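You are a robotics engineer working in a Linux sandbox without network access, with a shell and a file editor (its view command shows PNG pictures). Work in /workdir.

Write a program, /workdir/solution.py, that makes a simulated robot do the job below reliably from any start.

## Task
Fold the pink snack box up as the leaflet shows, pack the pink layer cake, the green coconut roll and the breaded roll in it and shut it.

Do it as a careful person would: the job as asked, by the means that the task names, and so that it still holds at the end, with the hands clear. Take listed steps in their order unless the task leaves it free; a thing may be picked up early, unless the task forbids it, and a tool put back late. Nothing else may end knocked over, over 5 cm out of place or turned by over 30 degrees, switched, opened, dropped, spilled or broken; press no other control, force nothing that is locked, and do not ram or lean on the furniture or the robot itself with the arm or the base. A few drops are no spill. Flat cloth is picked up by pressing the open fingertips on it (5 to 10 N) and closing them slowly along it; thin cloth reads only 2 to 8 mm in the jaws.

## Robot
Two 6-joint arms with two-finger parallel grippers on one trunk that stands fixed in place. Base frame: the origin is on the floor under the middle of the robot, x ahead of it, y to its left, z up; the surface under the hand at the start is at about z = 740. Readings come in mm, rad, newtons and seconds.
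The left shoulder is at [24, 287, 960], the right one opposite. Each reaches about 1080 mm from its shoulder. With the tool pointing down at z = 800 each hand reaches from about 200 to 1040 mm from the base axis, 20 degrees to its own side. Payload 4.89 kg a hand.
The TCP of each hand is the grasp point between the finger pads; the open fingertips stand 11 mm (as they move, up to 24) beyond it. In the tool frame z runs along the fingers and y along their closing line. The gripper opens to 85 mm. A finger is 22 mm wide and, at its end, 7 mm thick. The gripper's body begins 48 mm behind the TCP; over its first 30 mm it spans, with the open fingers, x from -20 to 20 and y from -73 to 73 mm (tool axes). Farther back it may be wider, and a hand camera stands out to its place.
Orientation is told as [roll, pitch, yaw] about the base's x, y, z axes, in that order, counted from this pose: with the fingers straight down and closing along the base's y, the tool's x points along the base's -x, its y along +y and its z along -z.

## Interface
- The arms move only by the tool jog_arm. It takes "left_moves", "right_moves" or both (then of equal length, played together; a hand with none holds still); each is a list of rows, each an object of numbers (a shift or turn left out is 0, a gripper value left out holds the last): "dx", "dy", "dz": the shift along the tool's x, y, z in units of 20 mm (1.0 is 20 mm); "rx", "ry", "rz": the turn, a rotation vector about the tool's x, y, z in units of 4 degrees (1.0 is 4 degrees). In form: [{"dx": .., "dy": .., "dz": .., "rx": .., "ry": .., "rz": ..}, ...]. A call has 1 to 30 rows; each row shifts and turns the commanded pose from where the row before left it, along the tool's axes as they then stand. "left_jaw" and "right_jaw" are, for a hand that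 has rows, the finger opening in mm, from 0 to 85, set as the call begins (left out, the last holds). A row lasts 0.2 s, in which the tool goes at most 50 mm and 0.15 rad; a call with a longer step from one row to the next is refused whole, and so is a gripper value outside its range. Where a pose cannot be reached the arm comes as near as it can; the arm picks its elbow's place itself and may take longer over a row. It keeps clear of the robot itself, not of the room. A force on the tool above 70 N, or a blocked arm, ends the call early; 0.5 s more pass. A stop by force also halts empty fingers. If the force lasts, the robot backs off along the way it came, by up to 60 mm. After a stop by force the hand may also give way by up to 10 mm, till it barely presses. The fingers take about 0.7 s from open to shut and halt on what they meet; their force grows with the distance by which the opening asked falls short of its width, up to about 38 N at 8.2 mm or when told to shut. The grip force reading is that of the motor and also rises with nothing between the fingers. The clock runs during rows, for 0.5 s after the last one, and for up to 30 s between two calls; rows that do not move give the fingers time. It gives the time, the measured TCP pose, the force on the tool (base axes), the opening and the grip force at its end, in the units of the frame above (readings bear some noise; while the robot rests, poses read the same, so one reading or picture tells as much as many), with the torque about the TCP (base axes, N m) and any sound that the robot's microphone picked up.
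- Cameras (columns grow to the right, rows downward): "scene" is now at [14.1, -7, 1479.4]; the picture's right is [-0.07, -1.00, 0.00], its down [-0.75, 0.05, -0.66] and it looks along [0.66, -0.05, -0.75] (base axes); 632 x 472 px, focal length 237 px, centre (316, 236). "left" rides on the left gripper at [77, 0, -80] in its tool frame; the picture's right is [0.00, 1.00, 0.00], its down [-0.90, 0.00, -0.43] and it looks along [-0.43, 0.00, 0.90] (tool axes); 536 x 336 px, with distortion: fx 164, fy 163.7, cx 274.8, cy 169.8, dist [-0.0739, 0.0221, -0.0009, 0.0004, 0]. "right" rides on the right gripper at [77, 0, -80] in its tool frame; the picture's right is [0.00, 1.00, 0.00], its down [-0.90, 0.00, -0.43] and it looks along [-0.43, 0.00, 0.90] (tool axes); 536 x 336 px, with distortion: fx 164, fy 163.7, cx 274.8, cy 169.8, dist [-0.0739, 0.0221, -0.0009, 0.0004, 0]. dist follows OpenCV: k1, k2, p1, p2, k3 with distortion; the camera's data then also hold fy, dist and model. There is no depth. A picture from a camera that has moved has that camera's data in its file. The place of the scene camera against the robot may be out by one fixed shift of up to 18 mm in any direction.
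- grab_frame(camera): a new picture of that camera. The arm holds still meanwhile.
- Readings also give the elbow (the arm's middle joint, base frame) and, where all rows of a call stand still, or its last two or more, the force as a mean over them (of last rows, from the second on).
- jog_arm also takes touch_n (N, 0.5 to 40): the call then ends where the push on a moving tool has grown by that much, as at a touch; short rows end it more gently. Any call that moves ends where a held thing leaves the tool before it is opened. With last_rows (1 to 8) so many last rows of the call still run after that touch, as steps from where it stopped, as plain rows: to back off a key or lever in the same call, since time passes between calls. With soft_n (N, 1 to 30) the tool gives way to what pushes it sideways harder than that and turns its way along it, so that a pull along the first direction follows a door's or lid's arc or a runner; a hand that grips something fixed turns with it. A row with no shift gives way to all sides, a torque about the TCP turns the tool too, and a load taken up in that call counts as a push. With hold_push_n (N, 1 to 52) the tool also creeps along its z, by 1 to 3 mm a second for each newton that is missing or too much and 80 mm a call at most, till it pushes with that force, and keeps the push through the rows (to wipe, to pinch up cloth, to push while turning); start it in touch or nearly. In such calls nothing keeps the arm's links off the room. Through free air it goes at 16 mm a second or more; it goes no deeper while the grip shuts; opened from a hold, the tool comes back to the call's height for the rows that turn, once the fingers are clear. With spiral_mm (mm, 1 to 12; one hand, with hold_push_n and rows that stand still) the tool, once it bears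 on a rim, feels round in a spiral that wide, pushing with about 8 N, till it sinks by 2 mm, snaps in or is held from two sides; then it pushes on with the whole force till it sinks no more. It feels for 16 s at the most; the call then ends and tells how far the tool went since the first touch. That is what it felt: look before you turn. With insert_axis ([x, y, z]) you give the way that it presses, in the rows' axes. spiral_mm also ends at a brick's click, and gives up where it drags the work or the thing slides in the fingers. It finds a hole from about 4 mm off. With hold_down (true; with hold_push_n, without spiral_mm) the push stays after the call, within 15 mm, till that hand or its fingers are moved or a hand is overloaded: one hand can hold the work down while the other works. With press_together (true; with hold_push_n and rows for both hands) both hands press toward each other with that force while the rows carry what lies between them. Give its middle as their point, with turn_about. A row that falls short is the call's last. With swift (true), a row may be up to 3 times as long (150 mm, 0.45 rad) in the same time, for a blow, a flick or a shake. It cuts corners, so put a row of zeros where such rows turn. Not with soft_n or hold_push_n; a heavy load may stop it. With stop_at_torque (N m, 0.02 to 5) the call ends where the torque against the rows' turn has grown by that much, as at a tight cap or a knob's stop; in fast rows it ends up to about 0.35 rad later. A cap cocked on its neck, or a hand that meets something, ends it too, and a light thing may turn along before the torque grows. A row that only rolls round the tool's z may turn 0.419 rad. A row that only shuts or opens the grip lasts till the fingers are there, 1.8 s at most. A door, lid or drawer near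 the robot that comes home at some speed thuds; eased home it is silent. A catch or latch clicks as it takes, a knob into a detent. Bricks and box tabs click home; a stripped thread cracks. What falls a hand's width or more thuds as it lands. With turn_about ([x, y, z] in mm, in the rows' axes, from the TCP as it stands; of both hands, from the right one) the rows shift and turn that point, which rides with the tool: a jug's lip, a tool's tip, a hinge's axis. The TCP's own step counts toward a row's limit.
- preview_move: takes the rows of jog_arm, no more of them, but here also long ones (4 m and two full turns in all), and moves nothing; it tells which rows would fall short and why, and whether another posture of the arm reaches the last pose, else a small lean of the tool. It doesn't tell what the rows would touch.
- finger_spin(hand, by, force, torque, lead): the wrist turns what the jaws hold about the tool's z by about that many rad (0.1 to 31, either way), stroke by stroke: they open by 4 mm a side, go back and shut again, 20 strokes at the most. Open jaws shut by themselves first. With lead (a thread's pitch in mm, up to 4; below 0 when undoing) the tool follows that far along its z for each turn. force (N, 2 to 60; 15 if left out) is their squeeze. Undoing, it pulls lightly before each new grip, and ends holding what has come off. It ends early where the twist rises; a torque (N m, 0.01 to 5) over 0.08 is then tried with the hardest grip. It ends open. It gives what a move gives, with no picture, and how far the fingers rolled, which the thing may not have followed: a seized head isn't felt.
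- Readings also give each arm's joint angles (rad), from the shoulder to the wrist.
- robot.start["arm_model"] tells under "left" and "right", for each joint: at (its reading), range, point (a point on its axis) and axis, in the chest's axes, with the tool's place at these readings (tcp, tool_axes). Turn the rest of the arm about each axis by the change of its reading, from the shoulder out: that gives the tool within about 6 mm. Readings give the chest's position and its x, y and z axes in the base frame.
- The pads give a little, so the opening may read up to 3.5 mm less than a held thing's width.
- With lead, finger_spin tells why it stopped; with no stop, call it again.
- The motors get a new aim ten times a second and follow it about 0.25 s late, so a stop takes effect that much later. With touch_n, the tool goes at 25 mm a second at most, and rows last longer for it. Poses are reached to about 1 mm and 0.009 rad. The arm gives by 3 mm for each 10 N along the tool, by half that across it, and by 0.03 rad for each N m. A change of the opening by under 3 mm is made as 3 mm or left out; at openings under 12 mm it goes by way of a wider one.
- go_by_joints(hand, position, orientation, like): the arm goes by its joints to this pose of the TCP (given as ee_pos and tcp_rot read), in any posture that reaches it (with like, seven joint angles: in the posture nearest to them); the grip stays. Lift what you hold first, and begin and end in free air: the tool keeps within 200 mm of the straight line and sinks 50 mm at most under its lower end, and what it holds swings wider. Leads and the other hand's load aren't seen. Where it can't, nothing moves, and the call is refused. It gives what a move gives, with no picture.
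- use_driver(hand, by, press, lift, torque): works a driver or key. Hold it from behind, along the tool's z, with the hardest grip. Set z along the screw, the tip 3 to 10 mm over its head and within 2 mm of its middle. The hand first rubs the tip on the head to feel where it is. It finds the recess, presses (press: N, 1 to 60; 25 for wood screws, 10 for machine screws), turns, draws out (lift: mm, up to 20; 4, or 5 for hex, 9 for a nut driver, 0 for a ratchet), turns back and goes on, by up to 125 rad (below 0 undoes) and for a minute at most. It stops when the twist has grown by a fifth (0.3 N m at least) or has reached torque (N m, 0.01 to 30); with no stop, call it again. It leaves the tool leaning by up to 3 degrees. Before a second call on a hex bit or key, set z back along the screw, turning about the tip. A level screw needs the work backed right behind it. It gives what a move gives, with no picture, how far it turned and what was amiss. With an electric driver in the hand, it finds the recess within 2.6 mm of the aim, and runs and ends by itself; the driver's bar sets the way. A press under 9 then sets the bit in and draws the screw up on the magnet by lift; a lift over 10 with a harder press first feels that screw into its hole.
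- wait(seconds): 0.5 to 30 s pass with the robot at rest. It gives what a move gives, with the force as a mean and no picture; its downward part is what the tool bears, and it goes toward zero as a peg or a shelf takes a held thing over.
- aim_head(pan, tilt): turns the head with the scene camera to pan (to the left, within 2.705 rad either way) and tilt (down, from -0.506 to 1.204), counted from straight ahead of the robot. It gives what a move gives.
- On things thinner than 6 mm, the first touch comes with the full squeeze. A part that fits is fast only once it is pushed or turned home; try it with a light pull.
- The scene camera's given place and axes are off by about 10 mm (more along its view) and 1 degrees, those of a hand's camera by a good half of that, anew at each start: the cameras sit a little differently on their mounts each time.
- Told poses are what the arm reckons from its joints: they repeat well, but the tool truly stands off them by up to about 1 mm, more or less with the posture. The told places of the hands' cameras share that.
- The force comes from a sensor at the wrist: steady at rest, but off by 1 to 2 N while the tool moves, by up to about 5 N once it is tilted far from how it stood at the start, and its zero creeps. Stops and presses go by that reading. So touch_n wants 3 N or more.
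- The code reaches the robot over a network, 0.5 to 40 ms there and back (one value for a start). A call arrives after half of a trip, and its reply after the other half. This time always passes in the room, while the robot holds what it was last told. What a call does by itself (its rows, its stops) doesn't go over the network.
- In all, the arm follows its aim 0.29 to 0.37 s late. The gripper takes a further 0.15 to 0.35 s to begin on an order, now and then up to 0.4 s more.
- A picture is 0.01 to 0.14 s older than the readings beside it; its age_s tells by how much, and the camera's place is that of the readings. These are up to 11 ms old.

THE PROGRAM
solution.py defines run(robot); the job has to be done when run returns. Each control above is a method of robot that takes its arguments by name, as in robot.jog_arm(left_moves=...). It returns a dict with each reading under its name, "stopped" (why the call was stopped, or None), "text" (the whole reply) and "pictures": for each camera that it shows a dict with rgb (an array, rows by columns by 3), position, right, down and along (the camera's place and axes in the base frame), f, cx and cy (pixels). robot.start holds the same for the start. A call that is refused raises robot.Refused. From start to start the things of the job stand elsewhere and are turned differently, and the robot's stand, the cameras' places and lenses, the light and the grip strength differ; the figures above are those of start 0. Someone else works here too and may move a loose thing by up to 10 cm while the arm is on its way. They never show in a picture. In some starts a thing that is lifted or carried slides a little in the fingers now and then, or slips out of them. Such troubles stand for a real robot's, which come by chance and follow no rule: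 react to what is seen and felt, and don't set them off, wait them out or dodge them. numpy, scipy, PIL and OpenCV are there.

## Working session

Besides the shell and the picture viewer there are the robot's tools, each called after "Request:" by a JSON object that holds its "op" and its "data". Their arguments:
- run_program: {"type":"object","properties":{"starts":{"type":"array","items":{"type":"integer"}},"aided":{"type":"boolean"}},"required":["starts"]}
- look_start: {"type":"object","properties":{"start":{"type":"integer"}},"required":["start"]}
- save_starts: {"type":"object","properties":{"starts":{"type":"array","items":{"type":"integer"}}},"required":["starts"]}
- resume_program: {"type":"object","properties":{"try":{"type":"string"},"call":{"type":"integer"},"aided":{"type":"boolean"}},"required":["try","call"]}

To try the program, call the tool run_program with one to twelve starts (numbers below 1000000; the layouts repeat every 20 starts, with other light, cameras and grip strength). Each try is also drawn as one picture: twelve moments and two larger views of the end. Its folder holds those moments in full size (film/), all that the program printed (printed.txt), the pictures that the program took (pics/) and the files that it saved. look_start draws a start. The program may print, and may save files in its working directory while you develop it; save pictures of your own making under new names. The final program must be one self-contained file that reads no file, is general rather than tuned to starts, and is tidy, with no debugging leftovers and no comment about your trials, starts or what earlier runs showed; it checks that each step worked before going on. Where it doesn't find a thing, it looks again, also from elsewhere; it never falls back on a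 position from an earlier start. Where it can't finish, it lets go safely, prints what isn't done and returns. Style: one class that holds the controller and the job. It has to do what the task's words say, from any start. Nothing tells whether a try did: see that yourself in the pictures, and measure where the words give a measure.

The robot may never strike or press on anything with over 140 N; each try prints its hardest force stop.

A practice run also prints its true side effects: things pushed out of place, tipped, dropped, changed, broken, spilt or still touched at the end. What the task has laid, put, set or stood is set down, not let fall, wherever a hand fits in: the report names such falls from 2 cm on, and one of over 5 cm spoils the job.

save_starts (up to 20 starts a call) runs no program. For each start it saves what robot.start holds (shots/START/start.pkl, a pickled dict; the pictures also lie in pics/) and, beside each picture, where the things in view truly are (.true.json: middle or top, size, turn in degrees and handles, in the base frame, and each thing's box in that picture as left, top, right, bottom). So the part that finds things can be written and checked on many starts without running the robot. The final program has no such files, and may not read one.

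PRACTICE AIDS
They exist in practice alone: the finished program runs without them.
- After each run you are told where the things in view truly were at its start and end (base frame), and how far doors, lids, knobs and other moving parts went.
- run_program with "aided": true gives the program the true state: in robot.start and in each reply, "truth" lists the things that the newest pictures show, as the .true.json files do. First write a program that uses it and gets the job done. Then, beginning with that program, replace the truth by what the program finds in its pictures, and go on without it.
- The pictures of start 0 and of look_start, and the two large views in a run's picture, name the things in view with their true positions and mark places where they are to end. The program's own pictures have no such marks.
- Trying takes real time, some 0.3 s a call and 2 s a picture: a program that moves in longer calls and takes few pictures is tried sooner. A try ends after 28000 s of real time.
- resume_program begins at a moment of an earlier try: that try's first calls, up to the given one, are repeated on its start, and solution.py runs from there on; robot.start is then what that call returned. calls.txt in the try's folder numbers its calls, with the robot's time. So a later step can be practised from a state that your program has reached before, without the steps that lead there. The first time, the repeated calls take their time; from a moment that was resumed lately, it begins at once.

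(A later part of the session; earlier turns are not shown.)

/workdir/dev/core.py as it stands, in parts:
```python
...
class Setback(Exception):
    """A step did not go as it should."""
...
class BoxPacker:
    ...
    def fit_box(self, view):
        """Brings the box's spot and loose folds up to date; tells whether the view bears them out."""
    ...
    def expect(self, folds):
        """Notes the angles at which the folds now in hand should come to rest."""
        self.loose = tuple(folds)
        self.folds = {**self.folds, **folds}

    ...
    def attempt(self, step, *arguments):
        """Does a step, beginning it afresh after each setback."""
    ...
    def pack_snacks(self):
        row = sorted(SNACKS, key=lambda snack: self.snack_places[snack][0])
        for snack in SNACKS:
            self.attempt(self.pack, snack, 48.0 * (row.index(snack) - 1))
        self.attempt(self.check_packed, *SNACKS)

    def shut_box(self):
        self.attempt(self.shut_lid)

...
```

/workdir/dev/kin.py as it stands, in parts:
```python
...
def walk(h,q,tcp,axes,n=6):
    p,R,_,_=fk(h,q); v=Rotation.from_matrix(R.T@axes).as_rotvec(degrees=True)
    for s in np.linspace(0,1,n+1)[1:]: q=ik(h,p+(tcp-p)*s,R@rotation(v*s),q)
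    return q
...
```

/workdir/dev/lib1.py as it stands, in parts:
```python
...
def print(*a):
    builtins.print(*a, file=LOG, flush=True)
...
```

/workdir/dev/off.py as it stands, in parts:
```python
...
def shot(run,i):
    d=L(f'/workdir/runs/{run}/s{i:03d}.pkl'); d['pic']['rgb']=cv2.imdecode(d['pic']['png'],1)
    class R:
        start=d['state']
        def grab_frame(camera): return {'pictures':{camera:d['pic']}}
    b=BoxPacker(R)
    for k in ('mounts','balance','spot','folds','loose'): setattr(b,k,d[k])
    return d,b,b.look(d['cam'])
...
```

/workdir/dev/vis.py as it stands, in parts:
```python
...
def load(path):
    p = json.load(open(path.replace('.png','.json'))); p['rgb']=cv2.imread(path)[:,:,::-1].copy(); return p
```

```bash
cd /workdir; dev/sm 081; cat > /tmp/lf.py <<'E'
import pickle,glob,sys
for d in sorted(sum([glob.glob(f'runs/{p}_*') for p in sys.argv[1:]],[])):
    last={}
    for f in sorted(glob.glob(d+'/s*.pkl')):
        s=pickle.load(open(f,'rb'))
        for n,t in s['truth'].items():
            if n.startswith('pink') or 'roll' in n: continue
            v=(tuple(round(x) for x in t['centre']),round(t.get('yaw',0)))
            if n in last and max(abs(a-b) for a,b in zip(v[0],last[n][0][0]))>=2: print(d,f[-8:],'%.0f'%s['state']['time_s'],n,last[n],v)
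            if n in s['seen'] or n not in last: last[n]=(v,round(s['state']['time_s']))
E
python /tmp/lf.py 081 075 066 062 | head -30
```

```text
--- runs/081_start402
679 TEXT ["stopped in row 16 (right hand): touch
--- runs/081_start405
662 TEXT ["stopped in row 16 (right hand): touch
--- runs/081_start407
669 TEXT ["stopped in row 16 (right hand): touch
--- runs/081_start409
--- runs/081_start412
--- runs/081_start414
--- runs/081_start416
--- runs/081_start417
--- runs/081_start418
--- runs/081_start419
613 TEXT ['stopped in row 1 (right hand): the held thing left the tool; the commanded pose is now the measured one']
666 TEXT ["stopped in row 16 (right hand): touch
--- runs/081_start421
--- runs/081_start435
654 TEXT ["stopped in row 16 (right hand): touch
```

```bash
cd /workdir; python - <<'E'
import pickle,glob
for d in ('runs/081_start435','runs/081_start412','runs/075_start415','runs/066_start112','runs/081_start414'):
    fs=sorted(glob.glob(d+'/s*.pkl'))
    for f in (fs[0],fs[-1]):
        t=pickle.load(open(f,'rb'))['truth'].get('leaflet'); print(f,t and (t['centre'],t['yaw'],t.get('size')))
E
sed -n '/== pack pink/,/== pack green/p' runs/081_start419/log.txt | cut -c1-150
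```

```text
runs/081_start435/s001.pkl None
runs/081_start435/s062.pkl ([969.0, -51.0, 873.0], -91.0, [420.0, 193.0, 265.0])
runs/081_start412/s001.pkl None
runs/081_start412/s062.pkl ([920.0, 37.0, 873.0], -89.0, [420.0, 193.0, 265.0])
runs/075_start415/s001.pkl None
runs/075_start415/s062.pkl ([969.0, -51.0, 873.0], -91.0, [420.0, 193.0, 265.0])
runs/066_start112/s001.pkl None
runs/066_start112/s062.pkl ([920.0, 37.0, 873.0], -89.0, [420.0, 193.0, 265.0])
runs/081_start414/s001.pkl None
runs/081_start414/s062.pkl ([974.0, -60.0, 873.0], -90.0, [420.0, 193.0, 265.0])
599 == pack pink layer cake -48.0 call 282
601  fit 37 r  err 0.4,-2.3,-0.2
603  snack 38 pink  -8,-262,-4 true -9,-262,14,-6 c0.82
603  snack 39 green 69,-266,-1 true 66,-264,15,-2 c0.42
603  snack 39 bread none true 141,-267,15,2 c0.11
603 room [40. 40.]
606  snack 40 pink  -8,-262,-7 true -9,-262,14,-6 c0.86
613 TEXT ['stopped in row 1 (right hand): the held thing left the tool; the commanded pose is now the measured one']
619 grip 31.0 30.7 0.07
627 grip 30.5 30.7 0.03
645 grip 30.0 30.5 0.07
654 grip 29.5 29.5 0.97
658 between pads 0.57
661 between pads 0.64
661  fit 42 r  err 0.5,-1.2,-0.1
661  snack 42 pink  -47,3,-1 true -48,3,74,0 c0.60
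666 TEXT ["stopped in row 16 (right hand): the force on the tool changed by as much as was asked; the commanded pose now lies on the row's line, as fa
666  . down -48.2,6.0,10.9 L 1,1,-1 R 1,1,0 BW=40
672  fit 43 r  err 0.1,-2.5,-0.2
672  snack 43 pink  -48,8,-1 true -47,7,13,0 c0.98
672 == pack green coconut roll 0.0 call 343
```

```bash
cd /workdir; awk '$2>606 && $2<658 {print $1,$2,$(NF-1),$NF}' runs/081_start419/all.txt | tr '\n' '|'; echo; for d in runs/081_*; do echo -n "$(basename $d): "; grep -E " grip |== pack" $d/log.txt | sed -E 's/.*== pack (.).*/[\1]/; s/.* grip ([0-9.]+) ([0-9.]+) (.*)/\1:\3/' | tr '\n' ' '; echo; done
```

```text
288 606.4 54.5 0.0|290 608.8 54.5 0.0|291 610.2 31.7 0.6|292 611.4 36.5 0.1|293 613.0 30.7 0.1|294 614.0 30.7 0.0|295 615.0 30.7 0.1|296 616.0 30.7 0.2|297 617.0 30.7 0.1|298 618.0 30.7 0.0|299 619.0 30.7 0.0|300 620.2 34.8 0.1|301 621.2 30.7 0.1|302 622.2 30.7 0.0|303 623.2 30.7 0.0|304 624.2 30.7 0.1|305 625.2 30.7 0.0|306 626.2 30.7 0.1|307 627.2 30.7 0.0|308 628.6 34.8 0.0|309 629.8 30.5 1.4|310 631.0 35.3 0.0|311 632.2 30.5 0.5|312 633.4 35.3 0.0|313 634.6 30.5 0.0|314 635.6 35.5 0.0|315 636.6 30.5 0.1|316 637.9 35.5 0.1|317 639.0 30.5 0.1|318 640.0 30.5 0.1|319 641.0 30.5 0.1|320 642.1 30.5 0.1|321 643.1 30.5 0.0|322 644.1 30.5 0.1|323 645.1 30.5 0.0|324 646.5 34.3 0.0|325 647.7 29.5 0.5|326 648.7 29.5 1.0|327 649.7 29.5 0.5|328 650.7 30.0 0.9|329 651.7 29.5 0.9|330 652.7 30.0 1.4|331 653.7 29.5 1.1|332 655.3 30.0 0.8|
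081_start402: [p] 31.0:0.85 [g] 29.0:1.05 [b] 31.0:1.17 
081_start405: [p] 31.0:0.82 [g] 29.0:0.98 [b] 31.0:0.87 
081_start407: [p] 31.0:0.85 [g] 29.0:0.95 [b] 31.0:0.78 
081_start409: [p] 31.0:0.90 [g] 29.0:1.02 [b] 31.0:0.92 
081_start412: [p] 31.0:1.02 [g] 29.0:0.90 [b] 31.0:0.85 
081_start414: [p] 31.0:1.18 [g] 29.0:0.53 [b] 31.0:1.07 
081_start416: [p] 31.0:1.17 [g] 29.0:0.58 [b] 31.0:0.53 
081_start417: [p] 31.0:0.87 [g] 29.0:0.95 [b] 31.0:0.50 
081_start418: [p] 31.0:1.00 [g] 29.0:1.10 [b] 31.0:1.17 
081_start419: [p] 31.0:0.07 30.5:0.03 30.0:0.07 29.5:0.97 [g] 29.0:0.68 [b] 31.0:1.48 
081_start421: [p] 31.0:0.90 [g] 29.0:0.35 [b] 31.0:0.68 
081_start435: [p] 31.0:0.83 [g] 29.0:0.32 [b] 31.0:0.77 
```

```bash
cd /workdir; for d in runs/081_*; do echo -n "$(basename $d | cut -c10-) "; sed -n '/== lift_lid/,/== pack pink/p' $d/log.txt | grep -E "fit|bent" | sed -E 's/^[0-9]+ +//; s/ L [-0-9,]+ R [-0-9,]+//; s/fit [0-9]+ . err [-0-9.]+,([-0-9.]+),[-0-9.]+/e\1/; s/\. bent [-0-9.,]+/bent/; s/\([-0-9,]+\)//; s/  */ /g' | tr '\n' '|'; echo; done | sed 's/BW /B/g; s/LID /L/g; s/FLA /F/g' | cut -c1-330; for d in runs/081_*; do echo -n "$(basename $d | cut -c10-) "; sed -n '/== shut_lid/,$p' $d/log.txt | grep -E "fit|swung|low |push" | sed -E 's/^[0-9]+ +//; s/ L [-0-9,]+ R [-0-9,]+//; s/fit [0-9]+ . err [-0-9.]+,([-0-9.]+),[-0-9.]+/e\1/; s/\. ([a-z]+) [-0-9.,]+/\1/; s/(FBE|NBE|NWG|FWG|NS|FS|WT|IW|FW)=[-0-9]+//g; s/\([-0-9,]+\)//; s/  */ /g' | tr '\n' '|'; echo; done | sed 's/BW /B/g; s/LID /L/g; s/FLA /F/g'| cut -c1-260
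```

```text
402 fit 28 l err -0.5,1.0,0.4 B-0/0 L32/31|fit 29 l err -0.1,1.0,0.4 B-0/0 L33/31|bent BW=89 LID=14 FLA=-2|fit 30 r err -0.2,0.7,0.6 B48/47 L24/24|fit 31 r err -0.2,1.6,0.5 NWG 94/94|fit 32 r err 0.1,1.8,0.6 FWG 95/94|fit 33 r err -0.5,0.2,0.1 B44 L26 F0/-0|fit 34 l err 0.7,0.7,0.6 B44/45 L29 F-2/-0|fit 35 l err 0.8,2.8,0.6 B45/
405 fit 28 l err 0.0,0.9,0.3 B-0/0 L32/31|fit 29 l err 0.0,0.6,0.4 B-1/0 L32/31|bent BW=86 LID=20 FLA=-4|fit 30 r err -0.2,-0.1,0.1 B45/43 L26/28|fit 31 r err 0.0,1.1,0.4 NWG 92/92|fit 32 r err 0.6,-0.4,0.1 FWG 93/92|fit 33 r err 0.6,-1.9,-0.0 B43 L26/28 F0/-0|fit 34 l err 1.0,-0.7,0.6 B44/43 L28 F-1/-0|fit 35 l err 1.0,1.1,0.6 
407 fit 28 l err -0.7,0.4,-0.6 B-1/0 L32/31|fit 29 l err -0.9,0.3,-0.6 B-1/0 L33/31|bent BW=87 LID=18 FLA=-3|fit 30 r err -0.9,1.3,0.1 B46/44 L26/27|fit 31 r err -0.5,1.3,0.1 NWG 93/92|fit 32 r err -0.5,1.0,0.0 FWG 93/92|fit 33 r err -0.4,-1.9,0.1 B46 L26/28 F0/-0|fit 34 l err 0.1,2.0,0.3 B43/43 L30 F-5/-0|fit 35 l err -0.0,2.2,
409 fit 28 l err -0.7,0.6,-0.5 B1/0 L31/31|fit 29 l err -0.1,1.4,-0.5 B1/0 L31/31|bent BW=89 LID=14 FLA=-2 |fit 30 r err -0.7,0.2,-0.5 B50/47 L21/23|fit 31 r err -0.3,2.2,0.0 NWG 93/93|fit 32 r err -0.8,0.8,-0.2 FWG 95/93|fit 33 r err -0.1,-2.0,0.1 B50 L21/27 F0/-0|fit 34 l err -0.3,-1.4,-0.6 B43/44 L29 F-2/-0|fit 35 l err -0.1,
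412 fit 28 l err -0.6,2.6,0.1 B-1/0 L33/31|fit 29 l err -1.0,2.6,0.1 B-1/0 L33/31|bent BW=87 LID=17 FLA=-2 |fit 30 r err -0.2,0.6,-0.1 B50/46 L21/24|fit 31 r err -1.1,1.3,0.2 NWG 93/92|fit 32 r err -0.3,-0.8,-0.2 FWG 97/93|fit 33 r err -0.4,-1.4,0.2 B43 L21/28 F0/-0|fit 34 l err 0.7,1.6,0.3 B42/43 L31 F-3/-0|fit 35 l err 0.3,2.9
414 fit 28 l err -0.6,-0.1,-0.6 B-1/0 L33/31|fit 29 l err -0.1,1.1,-0.4 B-1/0 L34/31|bent BW=89 LID=13 FLA=-2 |fit 30 r err 0.5,0.8,0.2 B48/48 L24/23|fit 31 r err 1.4,1.6,0.0 NWG 93/93|fit 32 r err 0.9,1.4,-0.1 FWG 94/93|fit 33 r err -0.2,-1.7,-0.2 B47 L24 F0/-0|fit 34 l err -0.1,3.1,-0.5 B46/45 L27 F-4/-0|fit 35 l err -0.3,3.4,
416 fit 28 l err 0.0,0.9,0.5 B-0/0 L32/31|fit 29 l err -0.1,1.1,0.4 B0/0 L32/31|bent BW=87 LID=16 FLA=-3|fit 30 r err 0.5,1.4,0.4 B47/45 L23/26|fit 31 r err 0.5,1.2,-0.2 NWG 94/93|fit 32 r err 1.1,0.3,-0.4 FWG 94/93|fit 33 r err -0.4,-1.0,-0.3 B47 L23 F0/-0|fit 34 l err -0.1,2.3,-0.4 B44/43 L28 F-3/-0|fit 35 l err 0.0,1.3,-0.3 B
417 fit 28 l err 0.2,1.3,-0.0 B-0/0 L32/31|fit 29 l err -0.2,0.9,-0.0 B-1/0 L33/31|bent BW=88 LID=15 FLA=-2 |fit 30 r err 0.6,-1.7,-0.1 B48/46 L21/25|fit 31 r err 0.3,-2.5,0.3 NWG 95/92|fit 32 r err -0.4,-2.5,0.0 FWG 95/94|fit 33 r err 0.2,-2.6,-0.1 B47 L21/27 F0/-0|fit 34 l err -0.1,2.1,0.1 B44/44 L29 F-4/-0|fit 35 l err -0.0,0
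418 fit 28 l err -0.1,1.2,0.0 B-0/0 L32/31|fit 29 l err -0.1,1.4,0.0 B-0/0 L32/31|bent BW=87 LID=17 FLA=-3|fit 30 r err 0.2,2.5,-0.4 B47/44 L25/26|fit 31 r err -0.8,2.2,-0.5 NWG 93/93|fit 32 r err 0.5,1.5,-0.7 FWG 94/93|fit 33 r err -0.9,-0.7,-0.4 B42 L25 F0/-0|fit 34 l err 0.6,2.8,-0.1 B43/43 L30 F-3/-0|fit 35 l err 0.4,3.2,-0.
419 fit 28 l err -0.0,-0.0,-0.1 B0/0 L32/31|fit 29 l err 0.3,0.1,-0.0 B0/0 L32/31|bent BW=89 LID=14 FLA=-2|fit 30 r err 0.1,0.6,-0.1 B47/46 L24/25|fit 31 r err 0.1,1.4,-0.0 NWG 94/93|fit 32 r err -0.1,-0.1,-0.2 FWG 95/93|fit 33 r err 0.4,-0.2,-0.2 B47 L24/27 F0/-0|fit 34 l err 0.2,0.3,0.0 B44/44 L28 F-3/-0|fit 35 l err -0.1,-0.2
421 fit 28 l err 0.2,1.1,-0.4 B-1/0 L32/31|fit 29 l err 0.1,1.1,-0.4 B-0/0 L32/31|bent BW=88 LID=15 FLA=-2|fit 30 r err -0.2,1.4,-0.6 B49/47 L23/24|fit 31 r err 0.3,1.4,-0.5 NWG 94/93|fit 32 r err -0.1,0.3,-0.7 FWG 93/93|fit 33 r err 0.5,-1.5,-0.8 B40 L23/27 F0/-0|fit 34 l err 0.5,-1.2,-0.4 B41/44 L32 F-0/-0|fit 35 l err 0.3,1.9
435 fit 28 l err 0.2,1.3,-0.0 B-0/0 L32/31|fit 29 l err -0.0,1.9,-0.0 B-1/0 L33/31|bent BW=86 LID=17 FLA=-2 |fit 30 r err -0.5,2.6,-0.3 B46/43 L26/28|fit 31 r err -1.3,1.6,-0.1 NWG 94/93|fit 32 r err -0.6,-0.1,-0.2 FWG 93/92|fit 33 r err -0.9,-0.4,-0.9 B47 L28/28 F0/-0|fit 34 l err -0.1,2.8,0.1 B43/43 L30 F-4/-0|fit 35 l err -0.
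402 fit 59 r err -0.3,-1.1,0.5 B39 L30/28 F65/64|fit 60 l err 0.7,-0.5,-0.4 B37/40 L33 F51/64|swung BW=91 LID=55|low LID=65|push LID=62 FLA=108|fit 61 r err -0.9,-1.2,0.3 B81/88 L98/93 F88/86|fit 62 r err -1.1,-0.2,1.2 B83 L97/93 F88/86|
405 fit 59 r err 0.0,-1.1,0.0 B39 L30/30 F65/63|fit 60 l err 0.1,-1.4,0.1 B39/40 L31 F56/63|swung BW=87 LID=58|low BW=91 LID=62|push LID=57 FLA=105|fit 61 r err 0.3,-1.0,0.2 B81/87 L92/86 F88/92|fit 62 r err 0.2,0.9,0.2 B84 L95/92 F88/87|
407 fit 59 r err -0.2,-1.6,0.3 B38 L31/30 F66/64|fit 60 l err 0.4,-1.7,0.3 B34/38 L36 F50/64|swung BW=88 LID=60|low BW=90 LID=67|push LID=62 FLA=107|fit 61 r err -0.3,-1.1,0.2 B87/87 L91/92 F88/87|fit 62 r err -0.1,-1.4,0.2 B88 L91/93 F88/87|
409 fit 59 r err -0.3,-2.4,0.0 B41 L31/29 F64/63|fit 60 l err -0.8,-3.2,0.0 B40/42 L31 F55/63|swung BW=90 LID=55|low LID=61|push LID=57 FLA=105|fit 61 r err -0.6,-0.4,0.7 B88/87 L83/84 F88/92|fit 62 r err -0.6,-1.7,0.8 B85 L93/93 F88/87|
412 fit 59 r err 0.3,-1.5,0.1 B38 L26/28 F67/63|fit 60 l err -0.8,-0.4,0.2 B35/40 L35 F50/63|swung BW=87 LID=59|low BW=91 LID=63|push LID=58 FLA=106|fit 61 r err -0.3,-1.5,0.1 B83/87 L90/87 F88/91|fit 62 r err -0.6,-1.0,0.7 B80 L97/92 F88/87|
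414 fit 59 r err -0.0,-1.2,0.7 B38 L33/28 F64/64|fit 60 l err 0.2,-1.0,0.4 B37/40 L32 F51/64|swung BW=90 LID=54|low LID=61 |push LID=56 FLA=107|fit 61 r err -0.9,-0.4,0.7 B83/88 L93/89 F88/90|fit 62 r err -0.8,-1.1,0.7 B83 L96/92 F88/87|
416 fit 59 r err 0.2,-1.2,0.8 B40 L30/30 F63/63|fit 60 l err 0.5,-1.4,0.7 B37/40 L34 F53/63|swung BW=88 LID=59|low BW=91 LID=62|push LID=57 FLA=106 |fit 61 r err -0.2,-1.7,0.5 B86/87 L88/87 F88/91|fit 62 r err 0.3,-1.6,0.6 B81 L97/92 F88/88|
417 fit 59 r err 1.1,-3.3,-0.2 B39 L30/29 F63/63|fit 60 l err 0.4,-2.3,0.1 B38/41 L34 F50/63|swung BW=90 LID=56|low LID=64 |push LID=61 FLA=106|fit 61 r err 0.1,-1.8,-0.6 B86/88 L91/90 F88/89|fit 62 r err 0.1,-1.9,-0.4 B85 L94/93 F88/87|
418 fit 59 r err -0.2,-0.3,-1.2 B44 L24/29 F70/64|fit 60 l err 0.6,0.0,0.1 B36/39 L33 F52/64|swung BW=87 LID=58|low BW=91 LID=62|push LID=58 FLA=106|fit 61 r err 0.0,-0.5,-0.5 B82/87 L93/89 F88/90|fit 62 r err 0.4,-0.7,-0.5 B82 L96/92 F88/87|
419 fit 62 r err 0.4,-2.4,-0.2 B41 L28/30 F66/63|fit 63 l err -0.2,-2.8,-0.4 B36/40 L34 F52/63|swung BW=90 LID=55|low LID=62 |push LID=56 FLA=105|fit 64 r err 0.8,-1.7,-0.2 B85/87 L86/85 F88/92|fit 65 r err 0.7,0.2,-0.2 B86 L93/93 F88/87|
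421 fit 59 r err 0.8,-1.3,-0.6 B36 L29/29 F66/64|fit 60 l err 0.5,-0.6,-0.4 B36/40 L34 F51/64|swung BW=89 LID=54|low LID=61|push LID=56 FLA=104|fit 61 r err -0.1,-0.7,0.1 B84/87 L89/86 F88/92|fit 62 r err -0.2,-1.0,0.4 B83 L95/92 F88/87|
435 fit 59 r err -0.6,0.5,-0.2 B39 L28/30 F65/63|fit 60 l err 0.1,0.9,0.0 B37/40 L34 F52/63|swung BW=88 LID=58|low BW=91 LID=63|push LID=59 FLA=108|fit 61 r err -0.4,1.5,-1.1 B82/88 L95/92 F88/88|fit 62 r err -0.6,0.1,-0.2 B79 L98/92 F88/88|
```

```bash
cd /workdir; cat > /tmp/w.py <<'E'
import sys; sys.path.insert(0,'/workdir/dev')
from off import *
import os
for r in [r for r in sorted(os.listdir('runs')) if r[:3]=='081']:
    out=[]
    for i,exp in ((30,{'near wing':93}),(31,{'far wing':93}),(36,{'back wall':89,'lid':91,'flap':88})):
        d,b,v=shot(r,i); b.expect(exp); ok=b.fit_box(v)
        out.append((ok,[round(b.folds[n]) for n in exp]))
    print(r,out)
E
python /tmp/w.py; grep "==" runs/081_start421/log.txt | sed -n 10,17p
dev/rs 081_start421 $(grep "== lift_lid" runs/081_start421/log.txt | awk '{print $NF}') <<'E'
check = b.check_fold
def once(*a):
    check(*a)
    if b.setbacks == 0: raise Setback("pretended")
b.check_fold = once
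try:
    b.attempt(b.lift_lid); b.attempt(b.raise_back_wall)
    b.attempt(b.fold_wing, "near"); b.attempt(b.fold_wing, "far"); b.attempt(b.fold_flap)
    b.check_fold = check
    b.pack_snacks(); b.shut_box()
except Setback as e: print(e)
E
```

```text
081_start402 [(True, [47]), (True, [48]), (True, [22, 58, 37])]
081_start405 [(True, [50]), (True, [46]), (True, [26, 51, 45])]
081_start407 [(True, [47]), (True, [43]), (True, [21, 56, 41])]
081_start409 [(True, [0]), (True, [45]), (True, [22, 60, 33])]
081_start412 [(True, [45]), (True, [49]), (True, [18, 62, 30])]
081_start414 [(True, [-2]), (True, [48]), (True, [24, 54, 43])]
081_start416 [(True, [47]), (True, [45]), (True, [32, 43, 53])]
081_start417 [(True, [46]), (True, [50]), (True, [22, 59, 32])]
081_start418 [(True, [45]), (True, [47]), (True, [23, 56, 42])]
081_start419 [(True, [44]), (True, [45]), (True, [21, 60, 34])]
081_start421 [(True, [44]), (True, [47]), (True, [22, 55, 40])]
081_start435 [(True, [45]), (True, [47]), (True, [26, 52, 44])]
407 == fold_back_ear far call 193
428 == lift_lid call 201
469 == raise_back_wall call 217
503 == fold_wing near call 230
531 == fold_wing far call 239
559 == fold_flap call 248
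625 == pack pink layer cake -48.0 call 284
661 == pack green coconut roll 0.0 call 311
```

Request:
{"op": "resume_program", "data": {"try": "081_start421", "call": 201, "aided": true}}

```text
start 421: the program ran to its end; ended at 1142 s after 362 calls; force stops 0; side effects: none; picture: runs/082_start421/film.png
truly, at the start (base frame, mm): pink snack box middle [669.0, 57.0, 741.0], turned 9.0 degrees; pink layer cake middle [567.0, -208.0, 754.0], turned -92.0 degrees; pink snack box inside top [669.0, 59.0, 743.0], turned 9.0 degrees; green coconut roll middle [642.0, -206.0, 755.0], turned -88.0 degrees; breaded roll middle [717.0, -203.0, 755.0], turned -84.0 degrees; square bamboo tray middle [638.0, -480.0, 751.0], turned -90.0 degrees; pink snack box lid middle [640.0, 233.0, 741.0], turned to -0.0 degrees (shut 90.0, open 0.0); pink snack box back wall middle [654.0, 147.0, 741.0], turned to -0.0 degrees (shut 90.0, open 0.0); pink snack box right lid wing middle [739.0, 252.0, 741.0], turned to 0.0 degrees (shut 90.0, open 0.0); pink snack box lid flap middle [627.0, 314.0, 741.0], turned to 0.0 degrees (shut 90.0, open 0.0); steel cake dish middle [642.0, -206.0, 744.0], turned -88.0 degrees; pink snack box right back ear middle [764.0, 165.0, 741.0], turned to 0.0 degrees (shut 90.0, open 0.0); pink snack box left lid wing middle [541.0, 220.0, 741.0], turned to 0.0 degrees (shut 90.0, open 0.0); pink snack box left back ear middle [544.0, 129.0, 741.0], turned to 0.0 degrees (shut 90.0, open 0.0); red tin middle [830.0, -530.0, 763.0], turned -90.0 degrees; pink snack box right side middle [779.0, 75.0, 741.0], turned to -0.0 degrees (shut 90.0, open 0.0)
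truly, at the end (base frame, mm): pink snack box wall top middle [599.0, 8.0, 791.0], turned to 93.1 degrees (shut 90.0, open 0.0); pink snack box front wall middle [599.0, 5.0, 767.0], turned to 89.4 degrees (shut 90.0, open 0.0); pink snack box lid flap middle [600.0, 17.0, 771.0], turned to 87.3 degrees (shut 90.0, open 0.0); steel cake dish middle [642.0, -206.0, 744.0], turned -88.0 degrees; pink snack box lid middle [600.0, 79.0, 792.0], turned to 92.3 degrees (shut 90.0, open 0.0); pink snack box left lid wing middle [519.0, 77.0, 773.0], turned to 93.6 degrees (shut 90.0, open 0.0); pink snack box left side middle [513.0, 72.0, 767.0], turned to 90.1 degrees (shut 90.0, open 0.0); pink snack box right side middle [686.0, 71.0, 767.0], turned to 89.8 degrees (shut 90.0, open 0.0); pink snack box back wall middle [600.0, 140.0, 767.0], turned to 87.5 degrees (shut 90.0, open 0.0); leaflet middle [924.0, 40.0, 873.0], turned -90.0 degrees; square bamboo tray middle [638.0, -480.0, 751.0], turned -90.0 degrees
truly, parts that move: pink snack box lid turns from 90 (shut) to 0 (open) degrees: -0 at the start, -0 to 92.3 on the way, 92.3 at the end; pink snack box back wall turns from 90 (shut) to 0 (open) degrees: -0 at the start, -0 to 90.6 on the way, 87.5 at the end; pink snack box right lid wing turns from 90 (shut) to 0 (open) degrees: 0 at the start, 0 to 158 on the way, 94.1 at the end; pink snack box lid flap turns from 90 (shut) to 0 (open) degrees: 0 at the start, -2.7 to 114.1 on the way, 87.3 at the end; pink snack box right back ear turns from 90 (shut) to 0 (open) degrees: 0 at the start, -27.9 to 162.2 on the way, 90.8 at the end; pink snack box left lid wing turns from 90 (shut) to 0 (open) degrees: 0 at the start, 0 to 157 on the way, 93.6 at the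 end; pink snack box left back ear turns from 90 (shut) to 0 (open) degrees: 0 at the start, -50.1 to 162.1 on the way, 90.9 at the end; pink snack box right side turns from 90 (shut) to 0 (open) degrees: -0 at the start, -0 to 146.7 on the way, 89.8 at the end
```

```bash
cd /workdir; dev/pr 1 150 | grep -v " snack \|grip \|room\|pads" | sed '/== pack pink/,/== shut/d'
```

```text
/workdir/runs/082_start421
428 == lift_lid call 201
445 . pried 14 0.1,254.8,91.0 L -3,10,4 R 0,-6,24 FW=89 WT=93 IW=86 FLA=8 FS=90 FFE=90 FBE=95 NS=90 NFE=90 NBE=95 (598,68,1)
461 . lifted -0.4,153.2,150.5 L -0,1,-1 R 0,-5,24 BW=13 FLA=3 (598,69,1)
470 fit 1 l err 0.3,0.8,-0.5 BW -0/0 LID 32/31
470 SETBACK lift_lid pretended
481 fit 2 r err 0.5,-1.5,-0.8 BW 1 LID 32/31
492 fit 3 l err 0.2,1.4,-0.5 BW -1/0 LID 32
506 . pried 9 1,249.2,88.6 L -0,1,-1 R -1,-3,25 BW=1 FLA=1
521 . pried 0 1,246.1,86.6 L -0,1,-1 R -0,-3,25 
537 . lifted -1.5,152.7,150.2 L -1,1,-1 R -0,-3,26 BW=8 (598,69,0)
546 fit 4 l err -0.8,1.5,0.5 BW -1/0 LID 36/34
546 == raise_back_wall call 250
549 fit 5 l err -0.4,1.5,0.5 BW -0/0 LID 36/34
560 . pinched 0,201.2,62.1 L -1,2,2 R -0,-1,25 LID=35 (599,69,0)
572 . bent 0.6,42.8,154.4 L -3,2,-4 R -0,-1,26 BW=90 LID=13 FLA=-2 (599,70,0)
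576 . rest 1.3,133.7,138.7 L -0,-1,-3 R -0,-1,25 LID=23 FLA=-0
581 fit 6 r err 0.5,1.4,-0.4 BW 47/47 LID 25/24
581 SETBACK raise_back_wall pretended
597 fit 7 r err -0.1,-0.6,-0.5 BW 41 LID 25/25
610 fit 8 l err -0.2,1.9,-0.2 BW 49/46 LID 22
614 fit 9 l err -0.2,0.3,-0.3 BW 46/46 LID 25
624 . pinched -0.2,134.8,138.0 L -1,1,1 R -0,-0,26 LID=25 (601,70,1)
634 . bent -0,42.9,154.9 L -2,2,1 R 0,-1,26 BW=87 LID=17 FLA=-3
637 . rest 0.1,134.2,138.8 L -1,-0,-0 R -0,-1,26 LID=25 FLA=-1
642 fit 10 r err -0.2,0.2,-0.6 BW 45/46 LID 27/26
642 == fold_wing near call 296
648 . outside -140.3,144.8,109.3 L -0,0,0 R 0,0,-3 BW=46 (601,69,1)
664 . creased -49.2,112.2,120.5 L 1,1,0 R -2,-2,-3 NWG=156 (602,69,1)
670 fit 11 r err 0.4,0,-0.5 NWG 92/92
670 SETBACK fold_wing pretended
685 fit 12 l err -0.5,0.6,-1.0 BW 44 LID 28/26
694 . pinched -0.4,134.7,137.3 L -1,0,1 R -0,-0,2 LID=28 NWG=92 (600,69,0)
701 . outside -140.3,146.5,109.6 L -1,1,0 R -0,0,-4 (600,70,0)
717 . creased -50.5,114,118.7 L 0,3,1 R -1,-1,-4 BW=44 NWG=157
723 fit 13 r err -0.3,-1.6,-0.2 NWG 95/94
723 == fold_wing far call 327
728 . outside 140.9,145.5,108.8 L -1,1,-0 R -0,-0,0 NWG=94
744 . creased 50,113.7,118.5 L -3,2,0 R 1,-1,1 LID=29 FWG=156 (599,70,0)
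750 fit 14 r err -0.6,-1.4,-0.4 FWG 93/92
750 SETBACK fold_wing pretended
764 fit 15 l err -0.2,-0,-0.2 BW 41 LID 32/28
774 . pinched -0.2,134,136.3 L -1,0,1 R -0,-1,2 FWG=92
780 . outside 140.6,144.6,107.4 L -1,0,1 R -0,-0,0 
796 . creased 49.9,113.8,117.4 L -2,2,1 R 1,-2,1 FWG=158
803 fit 16 r err 0.1,-2.1,-0.5 FWG 96/95
803 == fold_flap call 358
816 fit 17 r err 0.6,-1.4,-0.7 BW 39 LID 32/30 FLA 0/0
824 . rim -0.4,-67.9,51.1 L -1,-0,1 R -1,-0,20 
827 fit 18 l err -0.1,0.8,-0.4 BW 41/43 LID 33 FLA -0/0
829 fit 19 l err -0.5,1.2,-0.7 BW 42/43 LID 32 FLA -0/0
837 . pinched -44.9,144.3,173.8 L -1,-0,1 R -1,-0,20 FLA=1
847 . bent -44.3,170,127.3 L -1,-4,-4 R -0,1,19 LID=22 FLA=114 (600,72,0)
851 . rest -44.9,130.7,167.9 L -0,-2,-2 R 0,1,19 LID=29 FLA=64 FWG=94 (599,71,0)
868 fit 20 r err 0.3,-0.9,-0.4 BW 40 LID 29/29 FLA 65/64
868 SETBACK fold_flap pretended
877 fit 21 r err 0.8,-0.1,-1.2 BW 37 LID 29/29 FLA 65/64
885 . rim 0.2,-67.2,51.6 L -1,-0,0 R -1,-1,22 BW=40
888 fit 22 l err 0.5,0.3,-0.2 BW 38/40 LID 33 FLA 54/64
889 fit 23 l err 0.7,-0.2,-0.2 BW 37/40 LID 34 FLA 52/64
898 . pinched -45.4,136.9,165.1 L 0,-1,-0 R -1,-1,22 LID=34 FLA=52
905 . bent -45,169.6,127.1 L 0,-5,-4 R -1,1,22 LID=22 FLA=113 (599,72,0)
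909 . rest -44.5,129.9,167.2 L 1,-2,-3 R -1,1,22 LID=28 FLA=63 (600,72,0)
927 fit 24 r err -0.6,-1.6,-0.7 BW 43 LID 27/28 FLA 65/63
1049 fit 47 r err -0.3,0.4,-0.4 BW 40 LID 27/28 FLA 65/63
1058 . rim 0.4,-68.9,51.0 L -1,0,0 R -1,-2,14 
1060 fit 48 l err -0.1,-0.1,-0.4 BW 40/43 LID 32 FLA 52/63
1074 . swung -0.3,28.8,80.9 L -1,1,5 R -1,-2,14 BW=88 LID=57
1080 . low 0.2,44.5,64.5 L -1,1,6 R -0,-1,3 BW=90 LID=61
1085 . push 0.7,-49.4,52.9 L -3,3,10 R -1,-2,7 LID=56 FLA=108
1087 . lower 0.7,44.8,63.0 L -5,3,17 R -0,-2,7 LID=64 FLA=111
1089 . lean 0.6,-50.4,57.8 L -3,2,13 R -0,-2,4 LID=70
1092 . shut 0.5,45.4,56.7 L -4,3,13 R 0,-3,4 BW=87 LID=82
1100 . free 0.6,44,54.8 L 1,1,6 R -0,-0,1 LID=87 FLA=92
1104 fit 49 r err 0.2,-1.7,-0.5 BW 82/87 LID 92/87 FLA 88/91
1120 . press -0.1,-24.4,53.1 L -1,0,2 R -0,-1,2 LID=92 FLA=87
1138 fit 50 r err 0.2,-1.4,-0.5 BW 83 LID 96/92 FLA 88/87
```

```bash
cd /workdir; cp dev/core.py dev/core_083.py; dev/final; python - <<'E'
import ast,re,collections
s=open('solution.py').read(); t=ast.parse(s)
names=[n.name for n in ast.walk(t) if isinstance(n,(ast.FunctionDef,ast.ClassDef))]
for n in t.body:
    if isinstance(n,ast.Assign):
        for x in ast.walk(n.targets[0]):
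            if isinstance(x,ast.Name): names.append(x.id)
print([n for n in set(names) if len(re.findall(r'\b'+n+r'\b',s))<2])
attrs=collections.Counter(re.findall(r'self\.(\w+)',s)); print([a for a,c in attrs.items() if c<2 and 'def '+a not in s])
for f in ast.walk(t):
    if isinstance(f,ast.FunctionDef):
        st={x.id for x in ast.walk(f) if isinstance(x,ast.Name) and isinstance(x.ctx,ast.Store)}|{a.arg for a in f.args.args}
        ld={x.id for x in ast.walk(f) if isinstance(x,ast.Name) and isinstance(x.ctx,ast.Load)}
        if st-ld-{'_'}: print(f.name,st-ld)
E
python -m pyflakes solution.py 2>/dev/null; sed -n '/def lift_lid/,/# -* packing/p;/# -* shutting/,$p' solution.py
```

```text
1097 solution.py
['__init__']
[]
    def lift_lid(self):
        """Bends the lid up by the edge of its flap, far enough for the fingers to take hold of it."""
        self.hold_down("right", 0, 35, 26)
        self.expect({"back wall": 0, "lid": 34})
        panel, length = PANELS["lid"], LID + FLAP
        _, arc = self.pry_up("left", panel.crease, panel.out, length, across("left"), 13)
        rise = [arc(a, length - np.interp(a, [0, 30, 77], [6.5, 9, 12])) for a in sweep(1, 77, 3)]
        self.move("left", *rise, point=TOE, step=9, pressing=True)
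        self.wait(3)
        self.move("left", *rise[:8:-1], (0, 310, 70), point=TOE, step=12)
        self.check_fold(ABOVE_LID, 24, "back wall", "lid")

    def take_hold(self, pinch):
        """Looks how the lifted lid stands, puts the left hand's fingers over its flap and shuts them."""
        self.loose = ("back wall", "lid", "flap") if pinch == FLAP_PINCH else ("back wall", "lid")
        self.locate(ABOVE_LID)
        folds = [self.folds[name] for name in self.loose]
        place, axes = pinch_pose(pinch, *folds)
        self.travel("left", place - (FLAP + 30 - pinch.radius) * axes[:, 2], axes, jaw=40)
        self.pinching = True
        self.move("left", (place, axes), step=8, touch_n=8)
        self.set_jaw("left", 0)

    def bend_by(self, pinch, bent, rest, dwell):
        """Takes hold, leads the folds up to the fingers to the bent angles and eases them back to rest."""
        self.take_hold(pinch)
        folds = np.array([self.folds[name] for name in self.loose])
        self.expect(dict(zip(self.loose, rest)))
        self.move("left", *[pinch_pose(pinch, *stage) for stage in sweep(folds, bent, 4)], pressing=True)
        self.wait(dwell)
        self.move("left", *[pinch_pose(pinch, *stage) for stage in sweep(np.array(bent), rest, 4)])

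    def raise_back_wall(self):
        """Stands the back wall up by the lid, which then stays in the left hand."""
        self.hold_down("right", 0, 35, 26)
        self.bend_by(LID_PINCH, (95, 6), (49, 22), 6)
        self.holder = "left"
        self.ease_off("right")
        self.check_fold(FACING_LID, 33, "back wall")

    def fold_wing(self, side):
        """The right hand gets behind a wing of the held lid and sweeps it round its crease."""
        if not self.pinching:
            self.take_hold(LID_PINCH)
        self.expect({side + " wing": 93})
        grip, axes = self.pose("left")
        slope = axes @ along("left", 90).T

        def pose(angle, radius):
            c, s = cos_sin(angle)
            off = CARD / 2 + 7 * abs(cos_sin(angle + 20)[1])
            place = SIDES[side] * (WING_X + radius * c + off * s), -24, radius * s - off * c
            return grip + slope @ place, slope @ turn("y", 20 * SIDES[side]) @ across("right", -18)

        self.travel("right", *pose(100, 90), TOE)
        self.move("right", *[pose(a, 62) for a in sweep(90, -16, 25)], point=TOE, step=12)
        fold = [pose(a, np.interp(a, [-20, 15], [46, 35])) for a in sweep(-20, 160, 5)]
        self.move("right", *fold, point=TOE, step=4, pressing=True)
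        self.wait(6)
        self.move("right", *[pose(a, 35) for a in sweep(160, 75, 9)], pose(75, 90), point=TOE)
        self.check_fold(FACING_LID, 82, side + " wing")

    def fold_flap(self):
        """Creases the flap only part of the way: its spring against the front wall keeps the lid shut."""
        self.hold_rim(22, 22)
        self.bend_by(FLAP_PINCH, (42, 3, 119), (47, 22, 65), 2)
        self.let_go()
        self.check_fold(FACING_LID, 48, "flap")
        self.loose = ()

    # ------------------------------------------------------------------ packing
    # ------------------------------------------------------------------ shutting

    def swing_lid_over(self):
        """Pushes the lid from behind till the back wall stands and the flap hangs over the front wall."""
        self.travel("left", on_lid(32, 14, 60) + (0, 90, 0), across("left", 35), TOE, height=130)
        swing = ((38, 18, 60), (50, 23, 60), (62, 28, 55), (74, 33, 50), (88, 38, 50), (88, 48, 50), (88, 57, 50))
        self.move("left", *[on_lid(*stage) for stage in swing], point=TOE, step=5, pressing=True)
        self.holder = "left"

    def tuck_flap(self):
        """The left hand lowers the lid while the right one steers its flap in behind the front wall."""
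        self.move("right", self.pose("right")[0], self.pose("right")[0] + (0, -10, 5), step=4)
        self.move("right", (0, -105, 60), ((0, -105, 58), across("right")), point=TOE, step=10)
        self.move("left", on_lid(88, 68, 28), point=HEEL, step=3, pressing=True)
        self.move("right", (0, -50, 56), (0, -50, 50), point=TOE, step=3, pressing=True)
        self.move("left", on_lid(85, 84, 28), point=HEEL, step=1, pressing=True)
        self.move("right", ((0, -50, 56), across("right", 18)), point=TOE, step=1, pressing=True)
        self.move("left", on_lid(85, 102, 28), on_lid(85, 92, 28), point=HEEL, step=1, pressing=True)
        self.move("right", (0, -50, 62), (0, -80, 62), point=TOE, step=3)
        self.wait(4)
        self.ease_off("left")

    def press_lid_home(self):
        self.stand_by("right")
        self.travel("left", (0, -25, RIM_Z + 25), across("left", 20), HEEL)
        self.move("left", (0, -25, RIM_Z), point=HEEL, step=3, pressing=True)
        self.wait(6)
        self.let_go()

    def shut_lid(self):
        """Shuts the lid, and checks after a while that it has not sprung open."""
        self.hold_rim(35, 15)
        self.expect({"back wall": 89, "lid": 91, "flap": 88})
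        self.swing_lid_over()
        self.tuck_flap()
        self.check_fold(FRONT, 245, "back wall", "lid", "flap")
        self.press_lid_home()
        self.wait(10)
        self.check_fold(FRONT, 172, "back wall", "lid")
        self.let_go()

    # ------------------------------------------------------------------ the job

    def attempt(self, step, *arguments):
        """Does a step, beginning it afresh after each setback."""
        self.setbacks = 0
        while True:
            try:
                if self.setbacks:
                    self.let_go()
                return step(*arguments)
            except Setback:
                self.setbacks += 1
                if self.setbacks == ATTEMPTS:
                    raise

    def fold_box(self):
        """Makes the leaflet's folds in its order."""
        self.attempt(self.survey)
        for side in ("far", "near"):
            self.attempt(self.fold_side, side)
        for side in ("near", "far"):
            self.attempt(self.fold_front_ear, side)
        for step in (self.lift_front_wall, self.roll_front_wall, self.lock_front_wall):
            self.attempt(step)
        for side in ("near", "far"):
            self.attempt(self.fold_back_ear, side)
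        for step in (self.lift_lid, self.raise_back_wall):
            self.attempt(step)
        for side in ("near", "far"):
            self.attempt(self.fold_wing, side)
        self.attempt(self.fold_flap)

    def pack_snacks(self):
        row = sorted(SNACKS, key=lambda snack: self.snack_places[snack][0])
        for snack in SNACKS:
            self.attempt(self.pack, snack, 48.0 * (row.index(snack) - 1))
        self.attempt(self.check_packed, *SNACKS)

    def shut_box(self):
        self.attempt(self.shut_lid)

    def run(self):
        stages = {"folding the box": self.fold_box, "packing it": self.pack_snacks, "shutting it": self.shut_box}
        for done, stage in enumerate(stages.values()):
            try:
                stage()
            except Setback as setback:
                print(f"Not done: {', '.join(list(stages)[done:])} ({setback}).")
                try:
                    self.let_go()
                except Setback as stop:
                    print(f"The hands could not be cleared ({stop}).")
                return
        print("The box is folded, packed and shut.")


def run(robot):
    BoxPacker(robot).run()
```

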